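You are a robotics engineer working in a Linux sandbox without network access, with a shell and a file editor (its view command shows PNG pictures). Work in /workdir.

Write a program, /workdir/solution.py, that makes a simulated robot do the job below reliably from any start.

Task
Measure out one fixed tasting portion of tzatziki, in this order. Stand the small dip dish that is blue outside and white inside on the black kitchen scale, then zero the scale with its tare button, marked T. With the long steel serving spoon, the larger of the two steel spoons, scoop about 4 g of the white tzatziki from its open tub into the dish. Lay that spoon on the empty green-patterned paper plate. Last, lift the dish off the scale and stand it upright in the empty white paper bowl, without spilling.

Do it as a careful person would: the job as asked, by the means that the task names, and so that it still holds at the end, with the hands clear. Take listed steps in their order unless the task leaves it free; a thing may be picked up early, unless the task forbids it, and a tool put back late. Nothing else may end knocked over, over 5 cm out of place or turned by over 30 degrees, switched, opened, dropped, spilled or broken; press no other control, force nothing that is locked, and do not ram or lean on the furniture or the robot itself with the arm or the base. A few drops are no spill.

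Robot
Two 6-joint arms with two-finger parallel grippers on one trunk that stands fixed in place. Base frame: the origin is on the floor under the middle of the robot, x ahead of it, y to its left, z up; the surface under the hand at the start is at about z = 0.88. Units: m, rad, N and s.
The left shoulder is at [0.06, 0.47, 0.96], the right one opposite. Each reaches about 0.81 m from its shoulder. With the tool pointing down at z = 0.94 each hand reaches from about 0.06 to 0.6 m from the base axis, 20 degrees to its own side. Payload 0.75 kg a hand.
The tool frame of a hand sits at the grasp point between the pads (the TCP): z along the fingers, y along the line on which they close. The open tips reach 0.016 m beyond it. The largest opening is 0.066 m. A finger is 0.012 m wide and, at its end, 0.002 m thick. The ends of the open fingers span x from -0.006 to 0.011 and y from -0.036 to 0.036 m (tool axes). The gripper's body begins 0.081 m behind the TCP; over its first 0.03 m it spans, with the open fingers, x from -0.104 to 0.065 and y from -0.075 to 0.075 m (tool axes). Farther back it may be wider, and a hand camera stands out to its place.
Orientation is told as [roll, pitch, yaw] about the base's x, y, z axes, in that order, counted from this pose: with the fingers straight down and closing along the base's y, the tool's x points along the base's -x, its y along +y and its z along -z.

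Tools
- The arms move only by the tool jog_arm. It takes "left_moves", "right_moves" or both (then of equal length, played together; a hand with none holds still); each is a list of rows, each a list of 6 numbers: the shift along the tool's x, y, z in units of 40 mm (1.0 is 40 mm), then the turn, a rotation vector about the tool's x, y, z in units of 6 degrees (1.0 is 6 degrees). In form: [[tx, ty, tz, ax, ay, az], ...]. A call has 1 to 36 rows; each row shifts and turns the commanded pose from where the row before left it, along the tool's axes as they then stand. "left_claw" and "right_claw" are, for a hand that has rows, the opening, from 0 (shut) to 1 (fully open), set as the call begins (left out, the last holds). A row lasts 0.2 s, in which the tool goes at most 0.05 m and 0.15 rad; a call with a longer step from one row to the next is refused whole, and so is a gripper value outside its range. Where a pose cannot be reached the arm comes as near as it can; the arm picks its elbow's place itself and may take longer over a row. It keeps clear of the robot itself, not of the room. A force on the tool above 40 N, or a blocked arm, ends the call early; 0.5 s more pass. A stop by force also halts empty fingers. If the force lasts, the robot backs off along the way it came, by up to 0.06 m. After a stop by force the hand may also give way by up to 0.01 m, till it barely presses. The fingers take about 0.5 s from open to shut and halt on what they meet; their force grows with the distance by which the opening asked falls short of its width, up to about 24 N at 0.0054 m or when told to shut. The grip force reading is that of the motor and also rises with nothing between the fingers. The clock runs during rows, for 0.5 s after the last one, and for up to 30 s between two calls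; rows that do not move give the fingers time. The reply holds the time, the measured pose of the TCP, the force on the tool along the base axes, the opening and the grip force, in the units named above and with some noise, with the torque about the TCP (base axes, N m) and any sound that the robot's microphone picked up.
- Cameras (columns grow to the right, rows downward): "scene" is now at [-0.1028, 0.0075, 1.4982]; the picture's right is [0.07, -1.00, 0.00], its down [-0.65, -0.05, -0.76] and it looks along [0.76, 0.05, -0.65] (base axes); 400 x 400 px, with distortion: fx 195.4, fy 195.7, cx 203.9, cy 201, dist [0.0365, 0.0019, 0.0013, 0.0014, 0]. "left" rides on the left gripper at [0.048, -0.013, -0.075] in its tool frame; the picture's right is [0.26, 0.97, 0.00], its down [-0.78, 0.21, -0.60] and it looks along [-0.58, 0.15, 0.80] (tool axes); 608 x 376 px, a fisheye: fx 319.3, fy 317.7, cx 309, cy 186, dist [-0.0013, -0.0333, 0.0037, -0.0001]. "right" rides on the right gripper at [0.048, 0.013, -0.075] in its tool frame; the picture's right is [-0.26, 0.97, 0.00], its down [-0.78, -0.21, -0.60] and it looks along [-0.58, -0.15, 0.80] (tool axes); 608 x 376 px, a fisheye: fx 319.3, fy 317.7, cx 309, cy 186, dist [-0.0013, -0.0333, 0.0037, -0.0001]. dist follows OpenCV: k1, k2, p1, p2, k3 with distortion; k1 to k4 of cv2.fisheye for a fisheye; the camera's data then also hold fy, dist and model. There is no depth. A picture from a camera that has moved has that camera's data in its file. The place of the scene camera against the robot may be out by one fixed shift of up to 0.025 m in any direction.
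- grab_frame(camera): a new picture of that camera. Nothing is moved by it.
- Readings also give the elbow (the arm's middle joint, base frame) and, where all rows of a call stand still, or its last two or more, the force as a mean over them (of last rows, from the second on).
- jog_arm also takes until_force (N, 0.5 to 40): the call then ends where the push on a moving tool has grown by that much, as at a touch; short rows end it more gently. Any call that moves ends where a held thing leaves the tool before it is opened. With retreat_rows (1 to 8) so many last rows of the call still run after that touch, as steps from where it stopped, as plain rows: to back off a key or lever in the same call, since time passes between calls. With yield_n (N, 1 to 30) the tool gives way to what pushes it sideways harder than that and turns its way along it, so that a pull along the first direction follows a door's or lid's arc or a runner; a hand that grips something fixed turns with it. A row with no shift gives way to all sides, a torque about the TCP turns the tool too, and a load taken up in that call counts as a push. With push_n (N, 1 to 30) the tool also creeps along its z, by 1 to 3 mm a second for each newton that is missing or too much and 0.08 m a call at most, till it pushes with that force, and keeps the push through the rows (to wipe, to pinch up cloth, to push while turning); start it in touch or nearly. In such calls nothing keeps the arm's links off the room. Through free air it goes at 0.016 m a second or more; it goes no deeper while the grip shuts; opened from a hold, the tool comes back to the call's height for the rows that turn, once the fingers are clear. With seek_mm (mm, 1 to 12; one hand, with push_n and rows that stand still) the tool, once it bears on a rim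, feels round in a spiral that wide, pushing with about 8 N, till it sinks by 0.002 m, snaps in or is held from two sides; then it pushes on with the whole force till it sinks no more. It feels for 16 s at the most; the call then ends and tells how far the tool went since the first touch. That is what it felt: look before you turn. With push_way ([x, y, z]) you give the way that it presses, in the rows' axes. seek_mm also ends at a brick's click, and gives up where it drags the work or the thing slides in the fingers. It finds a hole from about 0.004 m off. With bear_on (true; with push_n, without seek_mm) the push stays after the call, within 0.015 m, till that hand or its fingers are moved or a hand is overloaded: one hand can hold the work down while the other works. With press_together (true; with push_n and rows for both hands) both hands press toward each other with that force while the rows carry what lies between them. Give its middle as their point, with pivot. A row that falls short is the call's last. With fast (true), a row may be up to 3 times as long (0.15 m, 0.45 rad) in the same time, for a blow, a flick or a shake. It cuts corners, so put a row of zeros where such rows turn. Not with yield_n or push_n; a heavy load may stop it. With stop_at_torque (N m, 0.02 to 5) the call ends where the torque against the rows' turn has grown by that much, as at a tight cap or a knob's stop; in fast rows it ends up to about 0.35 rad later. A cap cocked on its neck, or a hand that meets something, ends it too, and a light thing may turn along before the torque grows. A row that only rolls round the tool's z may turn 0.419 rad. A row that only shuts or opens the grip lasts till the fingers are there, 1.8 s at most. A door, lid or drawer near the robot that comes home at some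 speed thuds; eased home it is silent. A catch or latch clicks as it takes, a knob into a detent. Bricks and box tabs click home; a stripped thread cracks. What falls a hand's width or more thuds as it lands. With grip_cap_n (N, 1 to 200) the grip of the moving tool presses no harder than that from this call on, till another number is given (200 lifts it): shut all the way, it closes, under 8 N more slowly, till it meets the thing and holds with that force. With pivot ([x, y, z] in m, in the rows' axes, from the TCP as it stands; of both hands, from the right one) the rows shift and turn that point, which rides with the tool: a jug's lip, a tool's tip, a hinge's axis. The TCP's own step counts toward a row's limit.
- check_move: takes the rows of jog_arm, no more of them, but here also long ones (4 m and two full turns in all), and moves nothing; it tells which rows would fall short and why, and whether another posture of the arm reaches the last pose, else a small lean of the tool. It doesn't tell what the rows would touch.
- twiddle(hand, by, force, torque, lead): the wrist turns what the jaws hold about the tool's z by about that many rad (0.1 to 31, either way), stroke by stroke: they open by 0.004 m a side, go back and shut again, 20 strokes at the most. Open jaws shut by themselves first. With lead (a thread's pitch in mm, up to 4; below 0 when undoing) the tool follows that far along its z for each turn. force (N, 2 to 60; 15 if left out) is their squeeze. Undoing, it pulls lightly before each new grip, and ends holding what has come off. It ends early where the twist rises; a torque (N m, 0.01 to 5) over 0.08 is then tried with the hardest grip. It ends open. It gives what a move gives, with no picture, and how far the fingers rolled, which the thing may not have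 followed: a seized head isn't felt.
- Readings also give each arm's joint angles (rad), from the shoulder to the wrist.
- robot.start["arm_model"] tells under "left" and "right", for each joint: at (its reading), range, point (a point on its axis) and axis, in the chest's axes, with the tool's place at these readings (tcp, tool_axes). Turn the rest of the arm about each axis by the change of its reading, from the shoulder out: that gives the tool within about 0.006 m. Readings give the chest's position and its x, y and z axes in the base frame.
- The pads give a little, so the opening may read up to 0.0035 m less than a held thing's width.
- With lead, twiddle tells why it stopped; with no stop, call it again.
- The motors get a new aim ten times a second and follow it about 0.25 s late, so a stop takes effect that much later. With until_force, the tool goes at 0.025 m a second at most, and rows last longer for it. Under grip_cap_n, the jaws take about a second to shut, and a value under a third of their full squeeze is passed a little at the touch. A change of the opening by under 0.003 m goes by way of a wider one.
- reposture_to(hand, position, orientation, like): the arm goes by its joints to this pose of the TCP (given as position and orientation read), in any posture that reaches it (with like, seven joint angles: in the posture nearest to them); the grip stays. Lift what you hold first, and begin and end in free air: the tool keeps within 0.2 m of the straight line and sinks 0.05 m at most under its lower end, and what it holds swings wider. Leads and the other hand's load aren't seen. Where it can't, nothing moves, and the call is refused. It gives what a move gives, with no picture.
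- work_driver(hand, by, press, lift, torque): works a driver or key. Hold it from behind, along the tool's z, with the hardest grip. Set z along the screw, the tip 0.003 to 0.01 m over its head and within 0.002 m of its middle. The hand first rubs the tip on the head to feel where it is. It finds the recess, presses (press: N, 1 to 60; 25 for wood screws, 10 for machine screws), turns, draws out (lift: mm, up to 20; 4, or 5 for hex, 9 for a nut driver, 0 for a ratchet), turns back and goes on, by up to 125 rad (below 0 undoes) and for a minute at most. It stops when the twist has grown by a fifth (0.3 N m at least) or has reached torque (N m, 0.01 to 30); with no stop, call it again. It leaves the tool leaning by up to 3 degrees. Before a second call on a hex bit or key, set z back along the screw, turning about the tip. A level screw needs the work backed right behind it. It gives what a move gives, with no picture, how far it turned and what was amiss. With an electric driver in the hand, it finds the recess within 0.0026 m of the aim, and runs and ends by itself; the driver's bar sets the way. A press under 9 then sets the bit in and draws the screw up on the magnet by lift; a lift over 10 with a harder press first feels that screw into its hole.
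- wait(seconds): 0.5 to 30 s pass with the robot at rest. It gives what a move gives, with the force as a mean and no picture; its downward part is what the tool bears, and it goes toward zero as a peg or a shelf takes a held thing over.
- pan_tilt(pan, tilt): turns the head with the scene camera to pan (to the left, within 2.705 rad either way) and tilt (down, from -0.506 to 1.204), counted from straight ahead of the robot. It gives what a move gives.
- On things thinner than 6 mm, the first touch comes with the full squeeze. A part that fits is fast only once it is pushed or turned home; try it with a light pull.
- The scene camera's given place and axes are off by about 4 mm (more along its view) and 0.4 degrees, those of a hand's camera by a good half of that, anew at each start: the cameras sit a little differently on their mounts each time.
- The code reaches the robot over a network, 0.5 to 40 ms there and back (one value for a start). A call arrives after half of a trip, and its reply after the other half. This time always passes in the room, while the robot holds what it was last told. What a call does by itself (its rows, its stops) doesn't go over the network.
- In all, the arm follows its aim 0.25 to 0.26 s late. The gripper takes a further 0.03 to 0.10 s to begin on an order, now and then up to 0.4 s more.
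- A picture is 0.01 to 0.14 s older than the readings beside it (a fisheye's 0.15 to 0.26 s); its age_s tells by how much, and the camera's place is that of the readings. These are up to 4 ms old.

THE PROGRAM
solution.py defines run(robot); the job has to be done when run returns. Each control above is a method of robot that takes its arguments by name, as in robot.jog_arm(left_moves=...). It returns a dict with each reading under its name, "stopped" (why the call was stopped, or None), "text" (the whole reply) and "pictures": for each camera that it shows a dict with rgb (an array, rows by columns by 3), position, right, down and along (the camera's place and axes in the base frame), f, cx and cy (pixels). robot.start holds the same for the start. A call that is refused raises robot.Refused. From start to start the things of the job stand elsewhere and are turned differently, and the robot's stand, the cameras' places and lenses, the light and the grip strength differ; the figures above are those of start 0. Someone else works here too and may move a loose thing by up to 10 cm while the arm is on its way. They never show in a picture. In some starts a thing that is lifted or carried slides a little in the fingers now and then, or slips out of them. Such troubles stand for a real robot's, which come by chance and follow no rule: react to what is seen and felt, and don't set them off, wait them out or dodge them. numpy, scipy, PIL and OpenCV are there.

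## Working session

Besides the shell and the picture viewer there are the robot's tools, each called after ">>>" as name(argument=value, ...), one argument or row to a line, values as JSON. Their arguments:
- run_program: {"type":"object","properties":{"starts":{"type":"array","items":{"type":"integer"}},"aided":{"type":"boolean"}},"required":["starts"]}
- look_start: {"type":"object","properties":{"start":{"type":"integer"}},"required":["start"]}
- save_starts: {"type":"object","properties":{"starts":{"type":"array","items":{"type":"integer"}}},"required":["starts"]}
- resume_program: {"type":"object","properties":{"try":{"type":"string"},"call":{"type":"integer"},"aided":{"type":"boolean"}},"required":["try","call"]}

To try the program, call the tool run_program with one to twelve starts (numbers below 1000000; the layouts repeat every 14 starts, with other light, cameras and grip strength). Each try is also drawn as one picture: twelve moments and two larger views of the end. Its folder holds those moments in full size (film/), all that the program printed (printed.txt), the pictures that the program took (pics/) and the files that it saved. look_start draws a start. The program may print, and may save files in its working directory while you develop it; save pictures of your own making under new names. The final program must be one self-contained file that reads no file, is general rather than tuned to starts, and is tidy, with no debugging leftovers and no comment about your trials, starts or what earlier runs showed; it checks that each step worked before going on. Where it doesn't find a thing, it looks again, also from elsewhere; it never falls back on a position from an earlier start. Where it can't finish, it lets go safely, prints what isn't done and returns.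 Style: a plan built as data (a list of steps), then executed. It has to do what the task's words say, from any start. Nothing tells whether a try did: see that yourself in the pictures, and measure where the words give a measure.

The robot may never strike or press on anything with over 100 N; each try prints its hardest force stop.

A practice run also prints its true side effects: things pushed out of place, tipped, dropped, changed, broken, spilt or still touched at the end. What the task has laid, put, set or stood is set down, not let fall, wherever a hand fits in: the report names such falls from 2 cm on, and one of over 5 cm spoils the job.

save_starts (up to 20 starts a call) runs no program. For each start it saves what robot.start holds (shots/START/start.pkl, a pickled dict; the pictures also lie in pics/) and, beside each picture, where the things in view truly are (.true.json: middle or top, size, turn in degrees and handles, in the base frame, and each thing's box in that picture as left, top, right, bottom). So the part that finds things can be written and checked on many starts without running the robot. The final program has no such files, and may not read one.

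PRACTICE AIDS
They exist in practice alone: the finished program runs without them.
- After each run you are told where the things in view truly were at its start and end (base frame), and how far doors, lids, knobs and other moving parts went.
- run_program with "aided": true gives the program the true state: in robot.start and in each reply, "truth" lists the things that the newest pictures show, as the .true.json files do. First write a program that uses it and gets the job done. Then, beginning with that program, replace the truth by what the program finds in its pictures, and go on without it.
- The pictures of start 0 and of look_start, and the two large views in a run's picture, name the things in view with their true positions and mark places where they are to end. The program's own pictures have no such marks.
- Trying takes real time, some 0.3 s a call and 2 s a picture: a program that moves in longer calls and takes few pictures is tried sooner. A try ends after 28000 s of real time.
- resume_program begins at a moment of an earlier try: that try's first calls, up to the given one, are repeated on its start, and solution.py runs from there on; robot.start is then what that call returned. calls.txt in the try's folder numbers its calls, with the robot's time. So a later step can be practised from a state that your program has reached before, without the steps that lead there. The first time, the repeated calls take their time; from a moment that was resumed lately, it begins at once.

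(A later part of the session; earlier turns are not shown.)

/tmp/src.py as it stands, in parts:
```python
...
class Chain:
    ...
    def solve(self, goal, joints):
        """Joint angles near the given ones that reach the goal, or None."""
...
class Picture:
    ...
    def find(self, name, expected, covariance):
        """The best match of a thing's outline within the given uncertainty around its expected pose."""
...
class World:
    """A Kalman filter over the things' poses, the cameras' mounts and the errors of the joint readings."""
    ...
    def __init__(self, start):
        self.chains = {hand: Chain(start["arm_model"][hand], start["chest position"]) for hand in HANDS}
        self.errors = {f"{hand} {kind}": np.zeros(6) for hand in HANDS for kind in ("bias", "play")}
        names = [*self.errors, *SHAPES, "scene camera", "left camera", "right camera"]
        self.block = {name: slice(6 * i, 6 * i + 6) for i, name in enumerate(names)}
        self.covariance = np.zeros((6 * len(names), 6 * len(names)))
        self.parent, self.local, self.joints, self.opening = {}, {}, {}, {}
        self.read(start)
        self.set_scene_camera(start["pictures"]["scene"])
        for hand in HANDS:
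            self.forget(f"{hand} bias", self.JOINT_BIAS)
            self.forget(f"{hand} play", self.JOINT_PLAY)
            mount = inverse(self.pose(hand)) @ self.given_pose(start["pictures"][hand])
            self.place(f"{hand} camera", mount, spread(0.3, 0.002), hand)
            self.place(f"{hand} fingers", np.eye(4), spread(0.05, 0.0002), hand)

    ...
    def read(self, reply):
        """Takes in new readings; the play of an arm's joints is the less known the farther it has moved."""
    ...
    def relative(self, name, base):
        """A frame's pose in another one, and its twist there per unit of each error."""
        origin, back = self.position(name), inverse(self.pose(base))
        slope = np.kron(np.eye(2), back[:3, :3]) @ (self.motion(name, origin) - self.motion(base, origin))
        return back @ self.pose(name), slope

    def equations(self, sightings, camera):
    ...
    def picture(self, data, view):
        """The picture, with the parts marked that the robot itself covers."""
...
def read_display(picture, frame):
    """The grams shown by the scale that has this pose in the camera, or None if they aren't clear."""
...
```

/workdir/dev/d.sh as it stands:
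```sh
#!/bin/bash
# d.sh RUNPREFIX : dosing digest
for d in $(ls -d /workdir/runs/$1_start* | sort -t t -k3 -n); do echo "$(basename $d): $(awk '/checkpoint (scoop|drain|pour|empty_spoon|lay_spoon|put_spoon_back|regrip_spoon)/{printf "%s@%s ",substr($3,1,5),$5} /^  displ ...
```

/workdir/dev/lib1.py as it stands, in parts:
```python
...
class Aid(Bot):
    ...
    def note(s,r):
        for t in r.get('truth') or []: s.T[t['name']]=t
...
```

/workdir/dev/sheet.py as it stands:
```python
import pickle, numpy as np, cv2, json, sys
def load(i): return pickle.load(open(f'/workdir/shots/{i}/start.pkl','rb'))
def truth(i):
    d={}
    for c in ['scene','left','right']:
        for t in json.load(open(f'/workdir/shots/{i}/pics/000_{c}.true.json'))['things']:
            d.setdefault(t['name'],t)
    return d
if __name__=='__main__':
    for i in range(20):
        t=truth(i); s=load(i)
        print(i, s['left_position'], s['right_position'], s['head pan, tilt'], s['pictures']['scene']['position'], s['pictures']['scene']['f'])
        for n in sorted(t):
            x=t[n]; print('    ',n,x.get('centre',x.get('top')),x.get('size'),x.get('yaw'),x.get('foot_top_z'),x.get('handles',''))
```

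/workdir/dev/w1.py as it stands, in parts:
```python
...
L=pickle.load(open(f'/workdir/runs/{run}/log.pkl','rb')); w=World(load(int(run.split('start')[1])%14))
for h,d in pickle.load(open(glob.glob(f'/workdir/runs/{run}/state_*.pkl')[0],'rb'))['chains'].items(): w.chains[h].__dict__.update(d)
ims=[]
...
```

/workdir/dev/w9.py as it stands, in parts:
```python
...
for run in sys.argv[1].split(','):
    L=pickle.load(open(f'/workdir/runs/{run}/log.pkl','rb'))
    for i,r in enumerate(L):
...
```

```bash
cd /workdir/dev; for n in 3 18 14 9; do echo == $n; grep -E "^  display None" -B1 ../runs/063_start$n/printed.txt | grep -v '^--' | cut -c1-110 | head -16; done; grep -c "display None" ../runs/063_start*/printed.txt; cat v.py | head -40; cat off.py
```

```text
== 3
== 18
== 14
  L114 c243 t248 right scale:0.80
  display None (6 0.89, 8 0.89)
  L118 c249 t252 right scale:0.78
  display None (6 0.89, 8 0.88)
== 9
../runs/063_start1/printed.txt:1
../runs/063_start10/printed.txt:1
../runs/063_start11/printed.txt:0
../runs/063_start12/printed.txt:0
../runs/063_start13/printed.txt:2
../runs/063_start14/printed.txt:2
../runs/063_start18/printed.txt:0
../runs/063_start2/printed.txt:0
../runs/063_start3/printed.txt:0
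../runs/063_start5/printed.txt:0
../runs/063_start8/printed.txt:5
../runs/063_start9/printed.txt:0
from off import *
L=pickle.load(open(f'/workdir/runs/{sys.argv[1]}/log.pkl','rb')); w=World(load(int(sys.argv[1].split('start')[1])%14))
st=sorted(glob.glob(f'/workdir/runs/{sys.argv[1]}/state_*.pkl'))
if st:
    for h,d in pickle.load(open(st[0],'rb'))['chains'].items(): w.chains[h].__dict__.update(d)
def get(i,k='after'):
    r=L[i]; w.__dict__.update(pickle.loads(r[k])); return r,w.picture(r['data'],r['view'])
if __name__=='__main__':
    ims=[]
    for i in eval(sys.argv[2]):
        if i>=len(L): break
        r,pic=get(i); names=['none'] if 'raw' in sys.argv else None
        if 'raw' in sys.argv: pic.free[:]=1
        if r['view']=='scene':
            c=pic.pixels(carry(inverse(w.pose('scene camera')),[.42,.05,.9])); x,y=np.clip((c*2.5-[304,188]).astype(int),0,[392,624]); im=draw(w,pic,'scene',r['seen'],2.5,names)[y:y+376,x:x+608].copy()
        else: im=draw(w,pic,r['view'],r['seen'],1,names)
        cv2.putText(im,f"{i} {r['view']}",(5,20),0,.6,(255,255,0),2); ims.append(im)
    sheet(ims,3 if len(ims)>4 else 2,'a.png')
import sys,pickle,time,glob
sys.path.insert(0,'/workdir/dev')
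src=''.join(open(f).read() for f in sorted(glob.glob('/workdir/dev/src/[a-y]_*.py')))
exec(compile(src,'SRC','exec'))
open('/tmp/src.py','w').write(src)
from sheet import load,truth
from fit import sheet
np.set_printoptions(precision=2,suppress=True,linewidth=200)
NAMES={'plate':'paper plate','bowl':'paper bowl','tub':'tzatziki tub','dish':'dip dish','scale':'kitchen scale','spoon':'serving spoon'}
def true_pose(n,t):
    c=np.array(t['centre']); yaw=t['yaw']+(90 if n=='scale' else 0)
    if n=='spoon' and t.get('tilt'):
        R=about('z',yaw)@about('y',t['tilt']); return pose(R,c-R@[0,0,.0105])
    z=t['foot_top_z'][0]+.001 if 'foot_top_z' in t and n=='dish' and c[2]>.9 else TABLE
    if n=='dish': z=c[2]-.015
    return pose(about('z',yaw),[c[0],c[1],z])
def draw(w,pic,view,found={},z=1,names=None):
    im=cv2.resize(pic.data['rgb'],None,fx=z,fy=z,interpolation=cv2.INTER_CUBIC)
    m=cv2.resize(pic.free,None,fx=z,fy=z,interpolation=cv2.INTER_NEAREST)
    im[m==0]=(im[m==0]*.8+np.array([0,0,30])).astype(np.uint8)
    for n in names or THINGS:
        if n not in w.local: continue
        f=w.relative(n,view+' camera')[0]
        for u in pic.pixels(carry(f,outline(n,f)[0])):
            if np.abs(u).max()<3000: cv2.circle(im,tuple(int(round((v+.5)*z-.5)) for v in u),1,(0,255,0) if n in found else (255,0,0),-1)
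    return im
```

```bash
cd /workdir/dev; grep "^X" ../runs/063_start{3,18,8}/printed.txt | cut -c9-330; for n in 3 18 8; do echo == $n; grep -E "right.*\[scale" ../runs/063_start$n/printed.txt | cut -c1-110 | head -12; done;  grep -E "^  display None" -B1 ../runs/063_start{1,8,10,13}/printed.txt | cut -c9-120
```

```text
063_start3/printed.txt:X scoop
063_start3/printed.txt:X 3 C from 0  22.5:0 23.7:0 24.9:0 26.1:0 27.3:0 28.5:2/0 28.9:2 29.3:4/0 => 4
063_start3/printed.txt:X 3 C from 4  29.3:4 29.7:4 30.1:4 30.5:4 30.9:5/0 => 6
063_start3/printed.txt:X 3 C from 6  30.9:None 31.3:6 31.7:6 32.1:7/9 => 9
063_start3/printed.txt:X 3 C from 9  32.1:9 slid 32.5:9 32.9:9 33.3:9 33.7:9 34.1:9 34.5:9 34.9:9 35.3:None 35.7:None 36.1:None 36.5:None 36.9:None 37.3:None slid => 9
063_start3/printed.txt:X 3 C from 9  37.7:9 38.1:9 38.5:9 38.9:9 slid 39.3:9 39.7:9 40.1:9 40.5:9 40.9:9 41.3:9 41.7:9 42.1:9 42.5:9 42.9:9 43.3:9 slid => 9
063_start18/printed.txt:X scoop
063_start18/printed.txt:X 18 C from 0  22.5:0 23.7:0 24.9:0 26.1:0 slid 27.3:2/0 27.7:2 slid => 2
063_start18/printed.txt:X 18 C from 2  28.1:None 28.5:None 28.9:None 29.3:None 29.7:2 30.1:4/0 => 4
063_start18/printed.txt:X 18 C from 4  30.1:4 30.5:4 30.9:4 31.3:5/8 => 7
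063_start18/printed.txt:X 18 C from 7  31.3:7 slid 31.7:7 32.1:7 32.5:7 32.9:7 33.3:7 slid => 7
063_start18/printed.txt:X 18 C from 7  33.7:7 slid => 7
063_start18/printed.txt:X 18 C from 7  34.1:7 34.5:7 slid => 7
063_start18/printed.txt:X 18 C from 7  34.9:7 35.3:7 35.7:7 36.1:7 slid 36.5:7 36.9:7 37.3:7 37.7:7 38.1:7 38.5:7 38.9:7 39.3:7 39.7:7 40.1:7 slid => 7
063_start18/printed.txt:X 18 C from 7  40.5:7 40.9:7 41.3:7 slid 41.7:7 42.1:7 42.5:7 42.9:7 slid => 7
063_start8/printed.txt:X scoop
063_start8/printed.txt:X 8 A from 0  22.5:0 slid => 0
063_start8/printed.txt:X 8 A from 0  23.7:0 24.9:0 slid => 0
063_start8/printed.txt:X 8 A from 0  26.1:0 27.3:0 28.5:0 29.7:2/0 => 2
063_start8/printed.txt:X 8 A from 2  29.7:2 30.4:3/0 => 3
063_start8/printed.txt:X 8 A from 3  30.4:4/7 => 6
063_start8/printed.txt:X 8 A from 6  30.4:6 31.2:6 31.9:None 32.7:None 33.4:6 34.2:6 34.9:None slid 35.7:6 36.4:6 37.2:None 37.9:None 38.7:6 39.4:6 40.2:6 40.9:6 41.7:7/7 => 7
063_start8/printed.txt:X 8 A from 7  41.7:7 42.4:7 43.2:7 43.9:7 44.7:7 45.4:7 46.2:7 slid 46.9:None 47.7:None 48.4:7 => 7
063_start8/printed.txt:X scoop
063_start8/printed.txt:X 8 A from 7  22.5:7 23.2:7 24.0:7 24.8:7 25.5:9/14 26.2:9 27.0:10/14 => 12
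== 3
  L62 c136 t144 right plate:0.71 tub:0.66 [dish 0.8]([ 0.3 -0.3 -0.6] tilt0/0) [scale 0.9] spoon:0.79(tip[-0.3
  L82 c173 t180 right [scale 0.9]
  L118 c231 t232 right [scale 0.9]
  L120 c234 t235 right [scale 0.9]
  L122 c237 t237 right [scale 0.9]
  L124 c240 t240 right [scale 0.9]
  L126 c243 t243 right [scale 0.9]
  L128 c246 t246 right [scale 0.9]
  L132 c250 t246 right plate:0.77 [tub 1.0] [dish 0.8]([ 0.3 -0.4 -0.5] tilt1/0) [scale 0.9] spoon:0.84(tip[-0
== 18
  L78 c185 t198 right [scale 0.9]
  L80 c188 t201 right [scale 0.9]
  L82 c191 t204 right [scale 0.9]
  L84 c194 t207 right [scale 0.9]
  L186 c397 t412 right [scale 0.9]
  L187 c398 t412 right [tub 1.0] [dish 0.7]([ 0.3  0.1 -0.2] tilt0/0) [scale 0.9] spoon:0.79(tip[ 4.7 -0.1 -1.
== 8
  L82 c184 t198 right [scale 0.9]
  L83 c185 t198 right [tub 1.0] [dish 0.7]([-0.2  0.1 -0.1] tilt0/0) [scale 0.9] spoon:0.74(tip[-2.1 -3.1  0. 
  L123 c265 t280 right [tub 1.0] dish:0.86([-0.   0.6 -0.3] tilt0/0) [scale 0.9] spoon:0.68(tip[ 4.7 -1.5 -2.5
  L239 c482 t489 right [scale 0.9]
  L241 c485 t491 right [scale 0.9]
  L260 c522 t526 right bowl:0.68 [tub 1.0] dish:0.79([-0.4  0.  -0.1] tilt0/0) [scale 0.9] spoon:0.77(tip[ 4.4
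063_start1/printed.txt-  L228 c450 t439 right scale:0.71
063_start1/printed.txt:  display None (6 0.90, 8 0.90)

063_start8/printed.txt-  L154 c330 t347 right scale:0.78
063_start8/printed.txt:  display None (6 0.88, 8 0.88)

063_start8/printed.txt-  L156 c333 t349 right scale:0.75
063_start8/printed.txt:  display None (6 0.89, 8 0.89)

063_start8/printed.txt-  L162 c342 t356 right scale:0.75
063_start8/printed.txt:  display None (8 0.88, 6 0.88)

063_start8/printed.txt-  L171 c354 t363 right scale:0.74
063_start8/printed.txt:  display None (8 0.88, 6 0.88)

063_start8/printed.txt-  L173 c357 t365 right scale:0.78
063_start8/printed.txt:  display None (6 0.89, 8 0.89)

063_start10/printed.txt-  L91 c210 t221 right scale:0.71
063_start10/printed.txt:  display None (6 0.90, 8 0.90)

063_start13/printed.txt-  L101 c221 t236 right scale:0.72
063_start13/printed.txt:  display None (6 0.90, 8 0.90)

063_start13/printed.txt-  L103 c224 t238 right scale:0.74
063_start13/printed.txt:  display None (6 0.90, 8 0.90)
```

```bash
cd /workdir/dev; python3 v.py 063_start18 "[76,78,80,86]"; cat > y1.py <<'E'
from off import *
for run,idx in (('063_start18',[76,78,80,82,84,86]),('063_start3',[80,82,116,118,120,126])):
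    L=pickle.load(open(f'/workdir/runs/{run}/log.pkl','rb')); w=World(load(int(run.split('start')[1])%14))
    for h,d in pickle.load(open(sorted(glob.glob(f'/workdir/runs/{run}/state_*.pkl'))[0],'rb'))['chains'].items(): w.chains[h].__dict__.update(d)
    for i in idx:
        r=L[i]; w.__dict__.update(pickle.loads(r['before'])); pic=w.picture(r['data'],r['view'])
        frame,slope=w.relative('scale','right camera'); s=pic.find('scale',frame,slope@w.covariance@slope.T)
        _,m,sc=w.equations([s],'right camera')
        a=read_display(pic,frame); n1=pic.note[1:]; b=read_display(pic,s.frame); n2=pic.note[1:]
        print(run,i,r['view'],'support %.2f'%s.support,'surprise %.1f'%(m@np.linalg.solve(sc,m)),a,np.array(n1),b,np.array(n2))
E
python3 y1.py
```

```text
Traceback (most recent call last):
  File "/workdir/dev/y1.py", line 9, in <module>
    a=read_display(pic,frame); n1=pic.note[1:]; b=read_display(pic,s.frame); n2=pic.note[1:]
                                  ^^^^^^^^
AttributeError: 'Picture' object has no attribute 'note'
```

View /workdir/view/a.png

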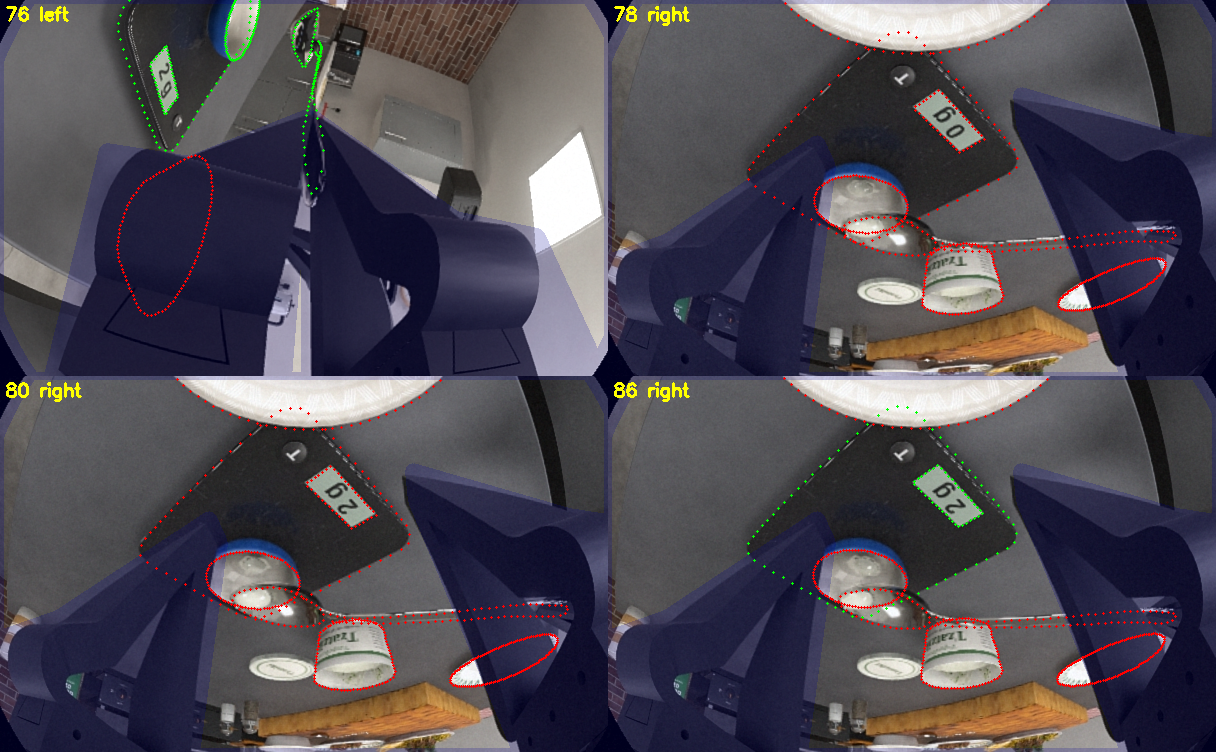

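```bash
cd /workdir/dev; sed -i 's/\[76,78/[78/' y1.py; python3 y1.py
```

```text
063_start18 78 right support 0.50 surprise 25.5 0 [0.   0.93 8.   0.86] 0 [0.   0.94 8.   0.87]
063_start18 80 right support 0.50 surprise 25.6 2 [2.   0.93 3.   0.79] 2 [2.   0.93 3.   0.8 ]
063_start18 82 right support 0.55 surprise 19.6 2 [2.   0.93 3.   0.82] 2 [2.   0.92 3.   0.82]
063_start18 84 right support 0.43 surprise 24.9 2 [2.   0.92 3.   0.81] 2 [2.   0.93 3.   0.82]
063_start18 86 right support 0.82 surprise 4.6 2 [2.   0.91 3.   0.8 ] 2 [2.   0.92 3.   0.79]
063_start3 80 left support 0.04 surprise 2.6 None [41.    0.18 45.    0.18] None [41.    0.18 45.    0.18]
063_start3 82 right support 0.30 surprise 27.6 6 [6.   0.9  8.   0.88] 6 [6.   0.89 8.   0.88]
063_start3 116 right support 0.82 surprise 2.5 9 [9.   0.92 8.   0.86] 9 [9.   0.92 8.   0.86]
063_start3 118 right support 0.41 surprise 21.1 9 [9.   0.88 8.   0.85] 9 [9.   0.89 8.   0.85]
063_start3 120 right support 0.42 surprise 23.3 9 [9.   0.88 8.   0.85] 9 [9.   0.89 8.   0.85]
063_start3 126 right support 0.43 surprise 23.9 9 [9.   0.88 8.   0.85] 9 [9.   0.88 8.   0.85]
```

```bash
cd /workdir/dev; ls -la /tmp/G.npy /tmp/handles.pkl; cat > h5.py <<'E'
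import pickle,numpy as np
D=pickle.load(open('/tmp/handles.pkl','rb')); G=np.load('/tmp/G.npy').astype(np.float32)
asides=np.arange(-0.016,0.022,0.0005)*1000; lifts=np.arange(-.001,.0036,.0002)*1000
est=np.array([d['est'] for d in D]); tr=np.array([d['true'][0] for d in D]); run=np.array([d['run'] for d in D]); ng=np.array([d['ng'] for d in D])
lab=tr.copy()
for r in set(run): m=run==r; lab[m]-=np.median((tr-est)[m])
print('label-est',np.percentile(lab-est,[1,5,25,50,75,95,99]))
arc=np.r_[np.full(24,999),np.linspace(90,-70,20)]
def test(name,S):
    R=S.max(1); a=asides[R.argmax(1)]; pk=R.max(1); ok=abs(a-lab)<3
    near=np.where(abs(asides-lab[:,None])<3,R,-1).max(1); far=np.where(abs(asides-lab[:,None])>=4,R,-1).max(1)
    print('%-22s right %.3f near p1/p5/p50 %s far p50/p95/p99 %s margin p1/p5 %s'%(name,ok.mean(),np.round(np.percentile(near,[1,5,50]),2),np.round(np.percentile(far,[50,95,99]),2),np.round(np.percentile(near-far,[1,5]),2)))
for hi,lo in((61,-71),(61,-31),(75,-31),(91,-31),(91,-10),(61,-50),(91,-71)):
    sel=(arc<=hi)&(arc>=lo)
    for l0,l1 in((-1,3.6),(-.4,2.2)):
        ls=(lifts>=l0-.01)&(lifts<=l1+.01)
        test(f'{hi} {lo} lift{l0}',G[:,ls][...,sel].mean(-1))
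sel=(arc<=91)|(np.arange(44)>=20)
for k in(10,14): test(f'best{k}',np.sort(G[...,sel],-1)[...,-k:].mean(-1))
E
python3 h5.py
```

```text
-rw-r--r-- 1 agent agent  229813184 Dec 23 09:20 /tmp/G.npy
-rw-r--r-- 1 agent agent 1025843569 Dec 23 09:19 /tmp/handles.pkl
label-est [-5.1969739  -2.61253604 -0.84284277  0.          0.88597245  2.32760894
  3.35554193]
61 -71 lift-1          right 0.940 near p1/p5/p50 [0.09 0.17 0.35] far p50/p95/p99 [0.11 0.21 0.3 ] margin p1/p5 [-0.05  0.03]
61 -71 lift-0.4        right 0.930 near p1/p5/p50 [-0.01  0.15  0.35] far p50/p95/p99 [0.11 0.2  0.29] margin p1/p5 [-0.09  0.02]
61 -31 lift-1          right 0.955 near p1/p5/p50 [0.15 0.25 0.45] far p50/p95/p99 [0.18 0.31 0.4 ] margin p1/p5 [-0.06  0.05]
61 -31 lift-0.4        right 0.944 near p1/p5/p50 [0.03 0.23 0.45] far p50/p95/p99 [0.17 0.3  0.39] margin p1/p5 [-0.09  0.04]
75 -31 lift-1          right 0.963 near p1/p5/p50 [0.17 0.26 0.44] far p50/p95/p99 [0.16 0.31 0.39] margin p1/p5 [-0.06  0.06]
75 -31 lift-0.4        right 0.952 near p1/p5/p50 [0.1  0.25 0.44] far p50/p95/p99 [0.15 0.3  0.39] margin p1/p5 [-0.1   0.05]
91 -31 lift-1          right 0.957 near p1/p5/p50 [0.17 0.28 0.45] far p50/p95/p99 [0.16 0.32 0.41] margin p1/p5 [-0.08  0.06]
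91 -31 lift-0.4        right 0.951 near p1/p5/p50 [0.13 0.27 0.45] far p50/p95/p99 [0.15 0.32 0.41] margin p1/p5 [-0.12  0.05]
91 -10 lift-1          right 0.904 near p1/p5/p50 [0.22 0.33 0.49] far p50/p95/p99 [0.22 0.43 0.51] margin p1/p5 [-0.13 -0.  ]
91 -10 lift-0.4        right 0.899 near p1/p5/p50 [0.15 0.31 0.49] far p50/p95/p99 [0.21 0.42 0.51] margin p1/p5 [-0.14 -0.01]
61 -50 lift-1          right 0.952 near p1/p5/p50 [0.11 0.21 0.41] far p50/p95/p99 [0.14 0.26 0.37] margin p1/p5 [-0.05  0.04]
61 -50 lift-0.4        right 0.939 near p1/p5/p50 [0.02 0.19 0.41] far p50/p95/p99 [0.14 0.25 0.36] margin p1/p5 [-0.08  0.02]
91 -71 lift-1          right 0.961 near p1/p5/p50 [0.12 0.21 0.35] far p50/p95/p99 [0.11 0.24 0.29] margin p1/p5 [-0.03  0.05]
91 -71 lift-0.4        right 0.952 near p1/p5/p50 [0.09 0.2  0.35] far p50/p95/p99 [0.11 0.24 0.29] margin p1/p5 [-0.08  0.04]
best10                 right 0.823 near p1/p5/p50 [0.44 0.58 0.6 ] far p50/p95/p99 [0.48 0.6  0.6 ] margin p1/p5 [-0.02  0.  ]
best14                 right 0.938 near p1/p5/p50 [0.31 0.48 0.59] far p50/p95/p99 [0.34 0.52 0.59] margin p1/p5 [-0.06  0.04]
```

```bash
cd /workdir/dev; cat >> h5.py <<'E'
print()
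sel=(arc<=75)&(arc>=-40); R=G[...,sel].mean(-1).max(1); a=asides[R.argmax(1)]; pk=R.max(1)
near=np.where(abs(asides-lab[:,None])<3,R,-1).max(1)
for k in np.flatnonzero(abs(a-lab)>=3): print(k,run[k],'ng',ng[k],'lab %.1f est %.1f new %.1f pk %.2f near %.2f z %.1f'%(lab[k],est[k],a[k],pk[k],near[k],D[k]['true'][2]))
E
python3 h5.py | tail -n +19
```

```text
89 055_start13 ng 0 lab -4.4 est 0.0 new -0.5 pk 0.27 near 0.21 z 8.6
105 055_start14 ng 0 lab 1.8 est 3.0 new 20.5 pk 0.32 near 0.32 z 3.2
120 055_start17 ng 0 lab 4.5 est -1.0 new -1.5 pk 0.35 near 0.15 z -8.0
175 055_start5 ng 0 lab 16.7 est 5.0 new 20.0 pk 0.09 near 0.08 z 2.9
200 055_start8 ng 0 lab 8.6 est 7.0 new 19.5 pk 0.34 near 0.31 z 2.9
261 061_start4 ng 2 lab 7.9 est 6.5 new -11.0 pk 0.18 near 0.18 z 5.1
314 063_start1 ng 0 lab 2.5 est -0.5 new -1.5 pk 0.29 near 0.18 z 1.0
320 063_start1 ng 0 lab 2.0 est -1.0 new -1.5 pk 0.29 near 0.26 z 0.6
330 063_start1 ng 1 lab -0.3 est -3.5 new -3.5 pk 0.42 near 0.41 z -1.7
331 063_start1 ng 1 lab -0.3 est -3.5 new -3.5 pk 0.43 near 0.41 z -1.7
427 063_start1 ng 5 lab 13.1 est 7.5 new 7.5 pk 0.28 near 0.16 z -1.5
485 063_start10 ng 2 lab -1.8 est 1.0 new 1.5 pk 0.45 near 0.44 z 3.2
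486 063_start10 ng 2 lab -1.9 est 2.0 new 2.0 pk 0.41 near 0.37 z 3.4
487 063_start10 ng 2 lab -1.9 est 2.0 new 2.0 pk 0.40 near 0.37 z 3.4
504 063_start10 ng 3 lab -2.3 est 1.0 new 1.0 pk 0.47 near 0.42 z 4.5
590 063_start11 ng 2 lab 0.2 est -1.5 new -3.5 pk 0.44 near 0.42 z 2.8
591 063_start11 ng 2 lab 0.2 est -1.5 new -3.5 pk 0.44 near 0.43 z 2.8
595 063_start11 ng 2 lab 0.9 est -2.0 new -2.5 pk 0.31 near 0.30 z 2.4
596 063_start11 ng 2 lab 1.0 est -1.0 new -2.0 pk 0.30 near 0.25 z 3.3
598 063_start11 ng 2 lab 2.0 est 0.0 new -1.0 pk 0.36 near 0.34 z 3.8
599 063_start11 ng 2 lab 2.2 est -0.5 new -1.0 pk 0.35 near 0.33 z 2.6
601 063_start11 ng 2 lab 2.9 est -0.5 new -0.5 pk 0.39 near 0.38 z 3.5
632 063_start12 ng 1 lab 0.2 est -0.5 new -14.5 pk 0.32 near 0.32 z 1.7
633 063_start12 ng 1 lab 1.1 est -0.5 new -15.5 pk 0.33 near 0.30 z 2.5
635 063_start12 ng 1 lab 3.4 est -0.5 new -1.0 pk 0.42 near 0.18 z 1.4
699 063_start13 ng 0 lab -10.0 est -5.5 new -5.5 pk 0.30 near 0.20 z 0.6
700 063_start13 ng 0 lab -9.5 est -5.5 new -5.5 pk 0.19 near 0.18 z 0.1
701 063_start13 ng 0 lab -9.3 est -5.0 new -4.5 pk 0.24 near 0.17 z -0.2
702 063_start13 ng 0 lab -10.4 est -4.5 new -5.5 pk 0.17 near 0.14 z 0.1
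703 063_start13 ng 0 lab -9.9 est -5.5 new -5.0 pk 0.25 near 0.22 z -0.1
723 063_start13 ng 2 lab 1.6 est -1.5 new -1.5 pk 0.43 near 0.33 z 0.6
724 063_start13 ng 2 lab 1.8 est -1.0 new -1.5 pk 0.42 near 0.37 z 1.6
730 063_start13 ng 2 lab 2.5 est 0.0 new -1.0 pk 0.30 near 0.28 z 1.0
790 063_start14 ng 0 lab 0.3 est -4.0 new -3.5 pk 0.48 near 0.27 z 0.9
791 063_start14 ng 0 lab 0.3 est -4.0 new -4.0 pk 0.47 near 0.25 z 0.9
792 063_start14 ng 0 lab -0.4 est -4.0 new -4.0 pk 0.54 near 0.40 z 0.6
797 063_start14 ng 1 lab -4.4 est -8.5 new -8.5 pk 0.43 near 0.37 z 0.0
800 063_start14 ng 1 lab 2.5 est -1.0 new -2.0 pk 0.33 near 0.23 z -3.3
821 063_start14 ng 2 lab -2.6 est -7.0 new -7.0 pk 0.50 near 0.36 z -1.8
893 063_start14 ng 6 lab 6.1 est 2.5 new 2.5 pk 0.40 near 0.25 z 4.0
924 063_start18 ng 0 lab 0.8 est -2.0 new -2.5 pk 0.36 near 0.33 z 1.3
1117 063_start3 ng 0 lab 0.6 est -2.5 new -2.5 pk 0.45 near 0.44 z -2.8
1118 063_start3 ng 0 lab 0.6 est -2.0 new -2.5 pk 0.55 near 0.52 z -2.8
1123 063_start3 ng 0 lab 0.7 est -1.0 new -3.0 pk 0.31 near 0.22 z 3.0
1135 063_start3 ng 0 lab 2.4 est 0.0 new -1.5 pk 0.32 near 0.32 z 2.8
1141 063_start3 ng 0 lab 3.2 est 0.0 new -0.5 pk 0.44 near 0.35 z -1.7
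1200 063_start3 ng 2 lab 4.8 est 0.0 new -0.5 pk 0.36 near 0.10 z -7.0
1201 063_start5 ng 0 lab -1.3 est -4.0 new -4.5 pk 0.22 near 0.19 z -0.0
1202 063_start5 ng 0 lab -1.3 est -5.0 new -5.0 pk 0.18 near 0.16 z -0.0
1206 063_start5 ng 0 lab 1.3 est -1.5 new -2.0 pk 0.37 near 0.32 z 0.4
1280 063_start5 ng 5 lab -10.6 est -2.0 new -7.5 pk 0.17 near 0.16 z 3.0
1282 063_start5 ng 5 lab -11.1 est -2.0 new -8.0 pk 0.17 near 0.13 z 1.7
1356 063_start8 ng 5 lab 12.2 est 9.5 new 9.0 pk 0.37 near 0.32 z 1.9
1438 063_start9 ng 2 lab 1.3 est -1.5 new -2.0 pk 0.38 near 0.37 z -0.6
```

```bash
cd /workdir/dev; cat > h6.py <<'E'
exec(open('h5.py').read().split('def test')[0])
sel=(arc<=75)&(arc>=-40); R=G[...,sel].mean(-1).max(1)
for per,cap,thr in((0.004,1,0.1),(0.006,1,0.1),(0.01,.08,0.1),(0.015,.06,.1),(0.01,.08,0.0)):
    out=np.zeros(len(D)); e=-2
    for k in range(len(D)):
        if k==0 or run[k]!=run[k-1] or ng[k]!=ng[k-1]: e=-2
        m=R[k]-np.minimum(cap,per*abs(asides-e)); b=m.argmax(); out[k]=asides[b] if R[k,b]>thr else e
        if abs(out[k]-e)>=2: e=out[k]
    bad=np.flatnonzero((abs(out-est)>=2.5))
    print(per,cap,thr,len(bad)); print('   ',' | '.join('%d %s lab%.0f est%.0f new%.0f'%(k,run[k][1:3]+run[k][9:],lab[k],est[k],out[k]) for k in bad))
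print([(k,round(lab[k]),est[k],asides[R[k].argmax()],round(float(R[k].max()),2),round(float(R[k,28]),2)) for k in range(1272,1286)])
E
python3 h6.py
```

```text
label-est [-5.1969739  -2.61253604 -0.84284277  0.          0.88597245  2.32760894
  3.35554193]
0.004 1 0.1 31
    715 6313 lab-6 est-2 new-5 | 1226 635 lab-1 est-2 new1 | 1255 635 lab-6 est-2 new-5 | 1256 635 lab-6 est-2 new-5 | 1257 635 lab-5 est-2 new-5 | 1258 635 lab-4 est-2 new-5 | 1259 635 lab-4 est-2 new-5 | 1260 635 lab-4 est-2 new-6 | 1261 635 lab-5 est-2 new-5 | 1262 635 lab-6 est-2 new-8 | 1263 635 lab-6 est-2 new-9 | 1264 635 lab-6 est-2 new-7 | 1265 635 lab-6 est-2 new-7 | 1266 635 lab-6 est-2 new-9 | 1267 635 lab-7 est-2 new-8 | 1268 635 lab-6 est-2 new-8 | 1269 635 lab-7 est-2 new-8 | 1270 635 lab-7 est-2 new-8 | 1271 635 lab-11 est-2 new-8 | 1272 635 lab-10 est-2 new-9 | 1273 635 lab-10 est-2 new-8 | 1274 635 lab-11 est-2 new-9 | 1275 635 lab-11 est-2 new-9 | 1276 635 lab-11 est-2 new-8 | 1277 635 lab-10 est-2 new-8 | 1278 635 lab-10 est-2 new-7 | 1279 635 lab-11 est-2 new-8 | 1280 635 lab-11 est-2 new-7 | 1281 635 lab-10 est-2 new-8 | 1282 635 lab-11 est-2 new-8 | 1283 635 lab-9 est-2 new-8
0.006 1 0.1 31
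    715 6313 lab-6 est-2 new-5 | 1226 635 lab-1 est-2 new1 | 1255 635 lab-6 est-2 new-5 | 1256 635 lab-6 est-2 new-5 | 1257 635 lab-5 est-2 new-5 | 1258 635 lab-4 est-2 new-5 | 1259 635 lab-4 est-2 new-5 | 1260 635 lab-4 est-2 new-6 | 1261 635 lab-5 est-2 new-5 | 1262 635 lab-6 est-2 new-8 | 1263 635 lab-6 est-2 new-9 | 1264 635 lab-6 est-2 new-7 | 1265 635 lab-6 est-2 new-7 | 1266 635 lab-6 est-2 new-9 | 1267 635 lab-7 est-2 new-8 | 1268 635 lab-6 est-2 new-8 | 1269 635 lab-7 est-2 new-8 | 1270 635 lab-7 est-2 new-8 | 1271 635 lab-11 est-2 new-8 | 1272 635 lab-10 est-2 new-9 | 1273 635 lab-10 est-2 new-8 | 1274 635 lab-11 est-2 new-9 | 1275 635 lab-11 est-2 new-9 | 1276 635 lab-11 est-2 new-8 | 1277 635 lab-10 est-2 new-8 | 1278 635 lab-10 est-2 new-7 | 1279 635 lab-11 est-2 new-8 | 1280 635 lab-11 est-2 new-7 | 1281 635 lab-10 est-2 new-8 | 1282 635 lab-11 est-2 new-8 | 1283 635 lab-9 est-2 new-8
0.01 0.08 0.1 34
    200 558 lab9 est7 new20 | 715 6313 lab-6 est-2 new-5 | 1221 635 lab-2 est-2 new2 | 1222 635 lab-2 est-2 new2 | 1223 635 lab-1 est-2 new2 | 1255 635 lab-6 est-2 new-5 | 1256 635 lab-6 est-2 new-5 | 1257 635 lab-5 est-2 new-5 | 1258 635 lab-4 est-2 new-5 | 1259 635 lab-4 est-2 new-5 | 1260 635 lab-4 est-2 new-5 | 1261 635 lab-5 est-2 new-5 | 1262 635 lab-6 est-2 new-7 | 1263 635 lab-6 est-2 new-7 | 1264 635 lab-6 est-2 new-7 | 1265 635 lab-6 est-2 new-7 | 1266 635 lab-6 est-2 new-7 | 1267 635 lab-7 est-2 new-7 | 1268 635 lab-6 est-2 new-8 | 1269 635 lab-7 est-2 new-7 | 1270 635 lab-7 est-2 new-8 | 1271 635 lab-11 est-2 new-7 | 1272 635 lab-10 est-2 new-9 | 1273 635 lab-10 est-2 new-9 | 1274 635 lab-11 est-2 new-9 | 1275 635 lab-11 est-2 new-9 | 1276 635 lab-11 est-2 new-8 | 1277 635 lab-10 est-2 new-8 | 1278 635 lab-10 est-2 new-7 | 1279 635 lab-11 est-2 new-8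 | 1280 635 lab-11 est-2 new-7 | 1281 635 lab-10 est-2 new-8 | 1282 635 lab-11 est-2 new-8 | 1283 635 lab-9 est-2 new-8
0.015 0.06 0.1 31
    200 558 lab9 est7 new20 | 715 6313 lab-6 est-2 new-5 | 1255 635 lab-6 est-2 new-5 | 1256 635 lab-6 est-2 new-5 | 1257 635 lab-5 est-2 new-5 | 1258 635 lab-4 est-2 new-5 | 1259 635 lab-4 est-2 new-5 | 1260 635 lab-4 est-2 new-5 | 1261 635 lab-5 est-2 new-5 | 1262 635 lab-6 est-2 new-7 | 1263 635 lab-6 est-2 new-7 | 1264 635 lab-6 est-2 new-7 | 1265 635 lab-6 est-2 new-7 | 1266 635 lab-6 est-2 new-7 | 1267 635 lab-7 est-2 new-7 | 1268 635 lab-6 est-2 new-7 | 1269 635 lab-7 est-2 new-7 | 1270 635 lab-7 est-2 new-8 | 1271 635 lab-11 est-2 new-7 | 1272 635 lab-10 est-2 new-8 | 1273 635 lab-10 est-2 new-8 | 1274 635 lab-11 est-2 new-7 | 1275 635 lab-11 est-2 new-8 | 1276 635 lab-11 est-2 new-7 | 1277 635 lab-10 est-2 new-7 | 1278 635 lab-10 est-2 new-7 | 1279 635 lab-11 est-2 new-7 | 1280 635 lab-11 est-2 new-7 | 1281 635 lab-10 est-2 new-8 | 1282 635 lab-11 est-2 new-8 | 1283 635 lab-9 est-2 new-7
0.01 0.08 0.0 35
    175 555 lab17 est5 new20 | 200 558 lab9 est7 new20 | 715 6313 lab-6 est-2 new-5 | 1221 635 lab-2 est-2 new2 | 1222 635 lab-2 est-2 new2 | 1223 635 lab-1 est-2 new2 | 1255 635 lab-6 est-2 new-5 | 1256 635 lab-6 est-2 new-5 | 1257 635 lab-5 est-2 new-5 | 1258 635 lab-4 est-2 new-5 | 1259 635 lab-4 est-2 new-5 | 1260 635 lab-4 est-2 new-5 | 1261 635 lab-5 est-2 new-5 | 1262 635 lab-6 est-2 new-7 | 1263 635 lab-6 est-2 new-7 | 1264 635 lab-6 est-2 new-7 | 1265 635 lab-6 est-2 new-7 | 1266 635 lab-6 est-2 new-7 | 1267 635 lab-7 est-2 new-7 | 1268 635 lab-6 est-2 new-8 | 1269 635 lab-7 est-2 new-7 | 1270 635 lab-7 est-2 new-8 | 1271 635 lab-11 est-2 new-9 | 1272 635 lab-10 est-2 new-9 | 1273 635 lab-10 est-2 new-9 | 1274 635 lab-11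 est-2 new-9 | 1275 635 lab-11 est-2 new-9 | 1276 635 lab-11 est-2 new-8 | 1277 635 lab-10 est-2 new-8 | 1278 635 lab-10 est-2 new-7 | 1279 635 lab-11 est-2 new-8 | 1280 635 lab-11 est-2 new-7 | 1281 635 lab-10 est-2 new-8 | 1282 635 lab-11 est-2 new-8 | 1283 635 lab-9 est-2 new-8
[(1272, -10, np.float64(-2.0), np.float64(-8.999999999999995), 0.13, 0.02), (1273, -10, np.float64(-2.0), np.float64(-8.499999999999993), 0.13, 0.05), (1274, -11, np.float64(-2.0), np.float64(-8.999999999999995), 0.13, 0.05), (1275, -11, np.float64(-2.0), np.float64(-9.499999999999995), 0.13, 0.02), (1276, -11, np.float64(-2.0), np.float64(-7.999999999999993), 0.17, 0.03), (1277, -10, np.float64(-2.0), np.float64(-7.999999999999993), 0.17, 0.05), (1278, -10, np.float64(-2.0), np.float64(-7.499999999999993), 0.16, 0.04), (1279, -11, np.float64(-2.0), np.float64(-7.999999999999993), 0.16, 0.04), (1280, -11, np.float64(-2.0), np.float64(-7.499999999999993), 0.17, 0.03), (1281, -10, np.float64(-2.0), np.float64(-7.999999999999993), 0.17, 0.06), (1282, -11, np.float64(-2.0), np.float64(-7.999999999999993), 0.17, 0.05), (1283, -9, np.float64(-2.0), np.float64(-6.999999999999992), 0.14, 0.01), (1284, -1, np.float64(-1.5), np.float64(-1.4999999999999876), 0.46, 0.43), (1285, -1, np.float64(-1.5), np.float64(-1.999999999999988), 0.51, 0.51)]
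```

```bash
cd /workdir/dev; grep -n -E "Trying|STOPPED|Not done|MOVED|checkpoint|SEARCH" ../runs/063_start5/printed.txt | tail -32 | cut -c1-190; grep -n -A14 "STOPPED" ../runs/063_start5/printed.txt | head -50 | cut -c1-200
```

```text
21:## checkpoint tare call 30 t 39.7 real 80
27:## checkpoint take_spoon call 43 t 57.5 real 119
41:## checkpoint scoop call 63 t 77.2 real 179
52:## checkpoint drain call 78 t 91.5 real 276
63:## checkpoint regrip_spoon call 88 t 103.1 real 583
101:## checkpoint regrip_spoon call 136 t 154.1 real 927
158:## checkpoint regrip_spoon call 206 t 225.8 real 1315
205:## checkpoint regrip_spoon call 263 t 288.4 real 1654
235:## checkpoint regrip_spoon call 306 t 330.6 real 1803
376:  STOPPED 470 stopped in row 5 (left hand): the held thing left the tool; the commanded pose is now the measured one
378:Trying to dose: the left arm didn't finish its move (stopped in row 5 (left hand): the held thing left the tool; the commanded pose is now the measured one).
385:Trying to dose: the spoon isn't to be seen in the fingers.
392:Trying to dose: the spoon isn't to be seen in the fingers.
399:Trying to dose: the spoon isn't to be seen in the fingers.
400:## checkpoint empty_spoon call 490 t 514.9 real 2728
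401:## checkpoint lay_spoon call 490 t 514.9 real 2728
405:## checkpoint take_spoon call 493 t 514.9 real 2735
407:  SEARCH scene spoon (array([ 269.8, -189.2,  880. ]), array([-111.6,  -79.6,   -0. ]))
409:## checkpoint draw_spoon_to call 495 t 514.9 real 2739
410:Trying to lay the spoon on the plate: the left arm can't reach there.
411:## checkpoint lay_spoon call 497 t 519.7 real 2745
414:## checkpoint take_spoon call 499 t 519.7 real 2748
417:## checkpoint draw_spoon_to call 501 t 519.7 real 2752
418:Trying to lay the spoon on the plate: the left arm can't reach there.
419:## checkpoint lay_spoon call 502 t 522.0 real 2755
422:## checkpoint take_spoon call 504 t 522.0 real 2759
425:## checkpoint draw_spoon_to call 506 t 522.0 real 2763
426:Trying to lay the spoon on the plate: the left arm can't reach there.
427:## checkpoint lay_spoon call 507 t 524.2 real 2766
430:## checkpoint take_spoon call 509 t 524.2 real 2770
433:## checkpoint draw_spoon_to call 511 t 524.2 real 2773
434:Trying to lay the spoon on the plate: the left arm can't reach there.
376:  STOPPED 470 stopped in row 5 (left hand): the held thing left the tool; the commanded pose is now the measured one
377-  FELL aim [ 272.6  -58.4 1018.7] miss [ 0.6  4.7  0.2  6.8 -1.9 34. ] q [ 83.6  21.8  87.3 -79.7  54.   16.6] aimed [ 85.   24.7  92.7 -90.2  56.1  28.3] time: 497.8 | left_position: [0.2793, -0.
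378-Trying to dose: the left arm didn't finish its move (stopped in row 5 (left hand): the held thing left the tool; the commanded pose is now the measured one).
379-  L222 c476 t509 left 
380-  handle -2.0 w0.0 true 15 yaw -78
381-  L223 c477 t509 left 
382-  handle -2.0 w0.0 true 15 yaw -78
383-  L224 c478 t509 left plate:1.00 tub:0.94
384-  L225 c479 t509 right bowl:0.98 scale:0.61 [spoon 0.6](tip[ 18.6 -28.8   2.8] yaw-38.5 pitch-0.0/10)
385-Trying to dose: the spoon isn't to be seen in the fingers.
386-  L226 c481 t511 left 
387-  handle -2.0 w0.0 true 23 yaw -78
388-  L227 c482 t511 left 
389-  handle -2.0 w0.0 true 23 yaw -78
390-  L228 c483 t511 left plate:0.98 tub:0.88
```

```bash
cd /workdir/dev; grep -h "^X.* from [0-3] " ../runs/063_start*/printed.txt | cut -c1-200; ./d.sh 055 | cut -c1-420
```

```text
X 1 A from 0  22.5:0 23.7:0 24.9:0 26.1:0 27.3:0 28.5:0 29.7:2/0 slid 30.4:3/0 => 3
X 1 A from 3  30.4:3 31.2:3 31.9:3 32.7:4/5 => 5
X 10 B from 0  22.5:0 23.7:None 24.9:0 26.1:0 27.3:0 28.5:3/0 => 3
X 10 B from 3  28.5:3 29.2:3 30.0:3 30.7:3 31.5:5/0 => 5
X 11 A from 0  22.5:0 23.7:0 24.9:0 26.1:0 27.3:0 28.5:0 29.7:0 30.9:0 32.1:0 slid 33.3:0 34.5:2/0 35.2:2 36.0:3/3 => 4
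X 12 C from 0  22.5:0 23.7:0 24.9:0 26.1:0 27.3:0 slid => 2
X 12 C from 2  28.5:2 28.9:2 29.3:2 29.7:2 30.1:4/0 => 4
X 13 A from 0  22.5:0 23.7:0 24.9:0 26.1:2/3 26.8:4/0 => 3
X 13 A from 3  26.8:3 27.6:3 28.3:3 29.1:3 29.8:3 30.6:3 slid => 6
X 14 B from 0  22.5:0 23.7:None 24.9:0 26.1:0 27.3:2/0 slid 28.0:2 28.8:2 29.5:4/0 => 4
X 18 C from 0  22.5:0 23.7:0 24.9:0 26.1:0 slid 27.3:2/0 27.7:2 slid => 2
X 18 C from 2  28.1:None 28.5:None 28.9:None 29.3:None 29.7:2 30.1:4/0 => 4
X 2 B from 0  22.5:0 23.7:0 24.9:0 26.1:2/0 26.8:2 27.6:3/0 => 2
X 2 B from 2  27.6:3/0 => 2
X 2 B from 2  27.6:2 28.3:2 slid 29.1:2 29.8:2 slid => 3
X 2 B from 3  30.6:3 31.3:3 32.1:3 slid => 3
X 2 B from 3  32.8:3 33.6:3 34.3:3 35.1:5/9 => 6
X 3 C from 0  22.5:0 23.7:0 24.9:0 26.1:0 27.3:0 28.5:2/0 28.9:2 29.3:4/0 => 4
X 5 C from 0  22.5:0 23.7:0 24.9:0 slid => 0
X 5 C from 0  26.1:0 27.3:0 28.5:2/0 => 2
X 5 C from 2  28.5:2 28.9:2 29.3:2 29.7:2 30.1:4/0 => 4
X 8 A from 0  22.5:0 slid => 0
X 8 A from 0  23.7:0 24.9:0 slid => 0
X 8 A from 0  26.1:0 27.3:0 28.5:0 29.7:2/0 => 2
X 8 A from 2  29.7:2 30.4:3/0 => 3
X 8 A from 3  30.4:4/7 => 6
X 9 B from 0  22.5:0 23.7:0 slid 24.9:0 26.1:0 27.3:2/0 28.0:2 28.8:2 29.5:4/0 => 4
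055_start1: 0 <Trying to scoop 4 g of tzatziki into the dish: the spoon isn't where it was.> (h-3.5) 0 scoop@108 drain@123 pour@125 0 (h0.5) 0 (h7.0) put_s@161 (h-3.0) 0 pour@199 0 (h-5.5) 0 0 0 0 2 (h-3.0) 4 (h-7.0) put_s@234 (h-3.0) 5 empty@270 lay_s@278 1789s
055_start2: 0 (h-2.0) 0 scoop@69 drain@84 pour@86 0 0 0 0 0 (h0.0) 0 0 3 4 empty@130 (h3.0) lay_s@138 1159s
055_start5: 0 (h-3.0) 0 scoop@62 drain@77 pour@79 0 3 3 drain@102 pour@104 (h5.0) 3 3 4 6 empty@129 lay_s@137 <Trying to lay the spoon on the plate: the left arm didn't finish its move (stopped in row 10 (left hand): the held thing left the > lay_s@153 1351s
055_start8: 0 (h-1.5) 0 scoop@65 (h1.0) drain@80 pour@82 (h7.0) put_s@83 (h-3.5) 0 0 0 (h-1.0) 0 0 0 0 0 2 3 4 empty@158 lay_s@166 (h7.0) 1135s
055_start9: 0 (h-1.5) 0 scoop@66 drain@80 pour@82 0 0 2 2 2 4 4 empty@116 lay_s@124 (h9.5) 831s
055_start12: 0 (h-1.5) 0 scoop@73 drain@87 pour@89 0 0 0 2 2 3 (h7.5) put_s@124 (h-3.5) 3 drain@159 pour@161 (h-1.0) (h3.0) 3 4 (h8.5) put_s@183 (h-2.5) 4 empty@218 lay_s@226 (h7.0) 1263s
055_start13: 0 (h-1.5) 0 scoop@69 drain@83 pour@85 0 0 0 0 0 0 0 2 4 5 empty@128 lay_s@137 1044s
055_start14: 0 (h-3.5) 0 scoop@66 (h0.5) drain@80 pour@82 5 5 empty@115 lay_s@124 (h3.0) 799s
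055_start17: 0 (h-2.5) 0 scoop@77 drain@91 pour@93 0 2 2 3 4 empty@122 lay_s@130 1213s
055_start18: 0 (h-5.0) 0 scoop@74 (h-3.0) drain@88 pour@90 0 0 2 2 3 4 empty@124 lay_s@132 (h4.0) 821s
```

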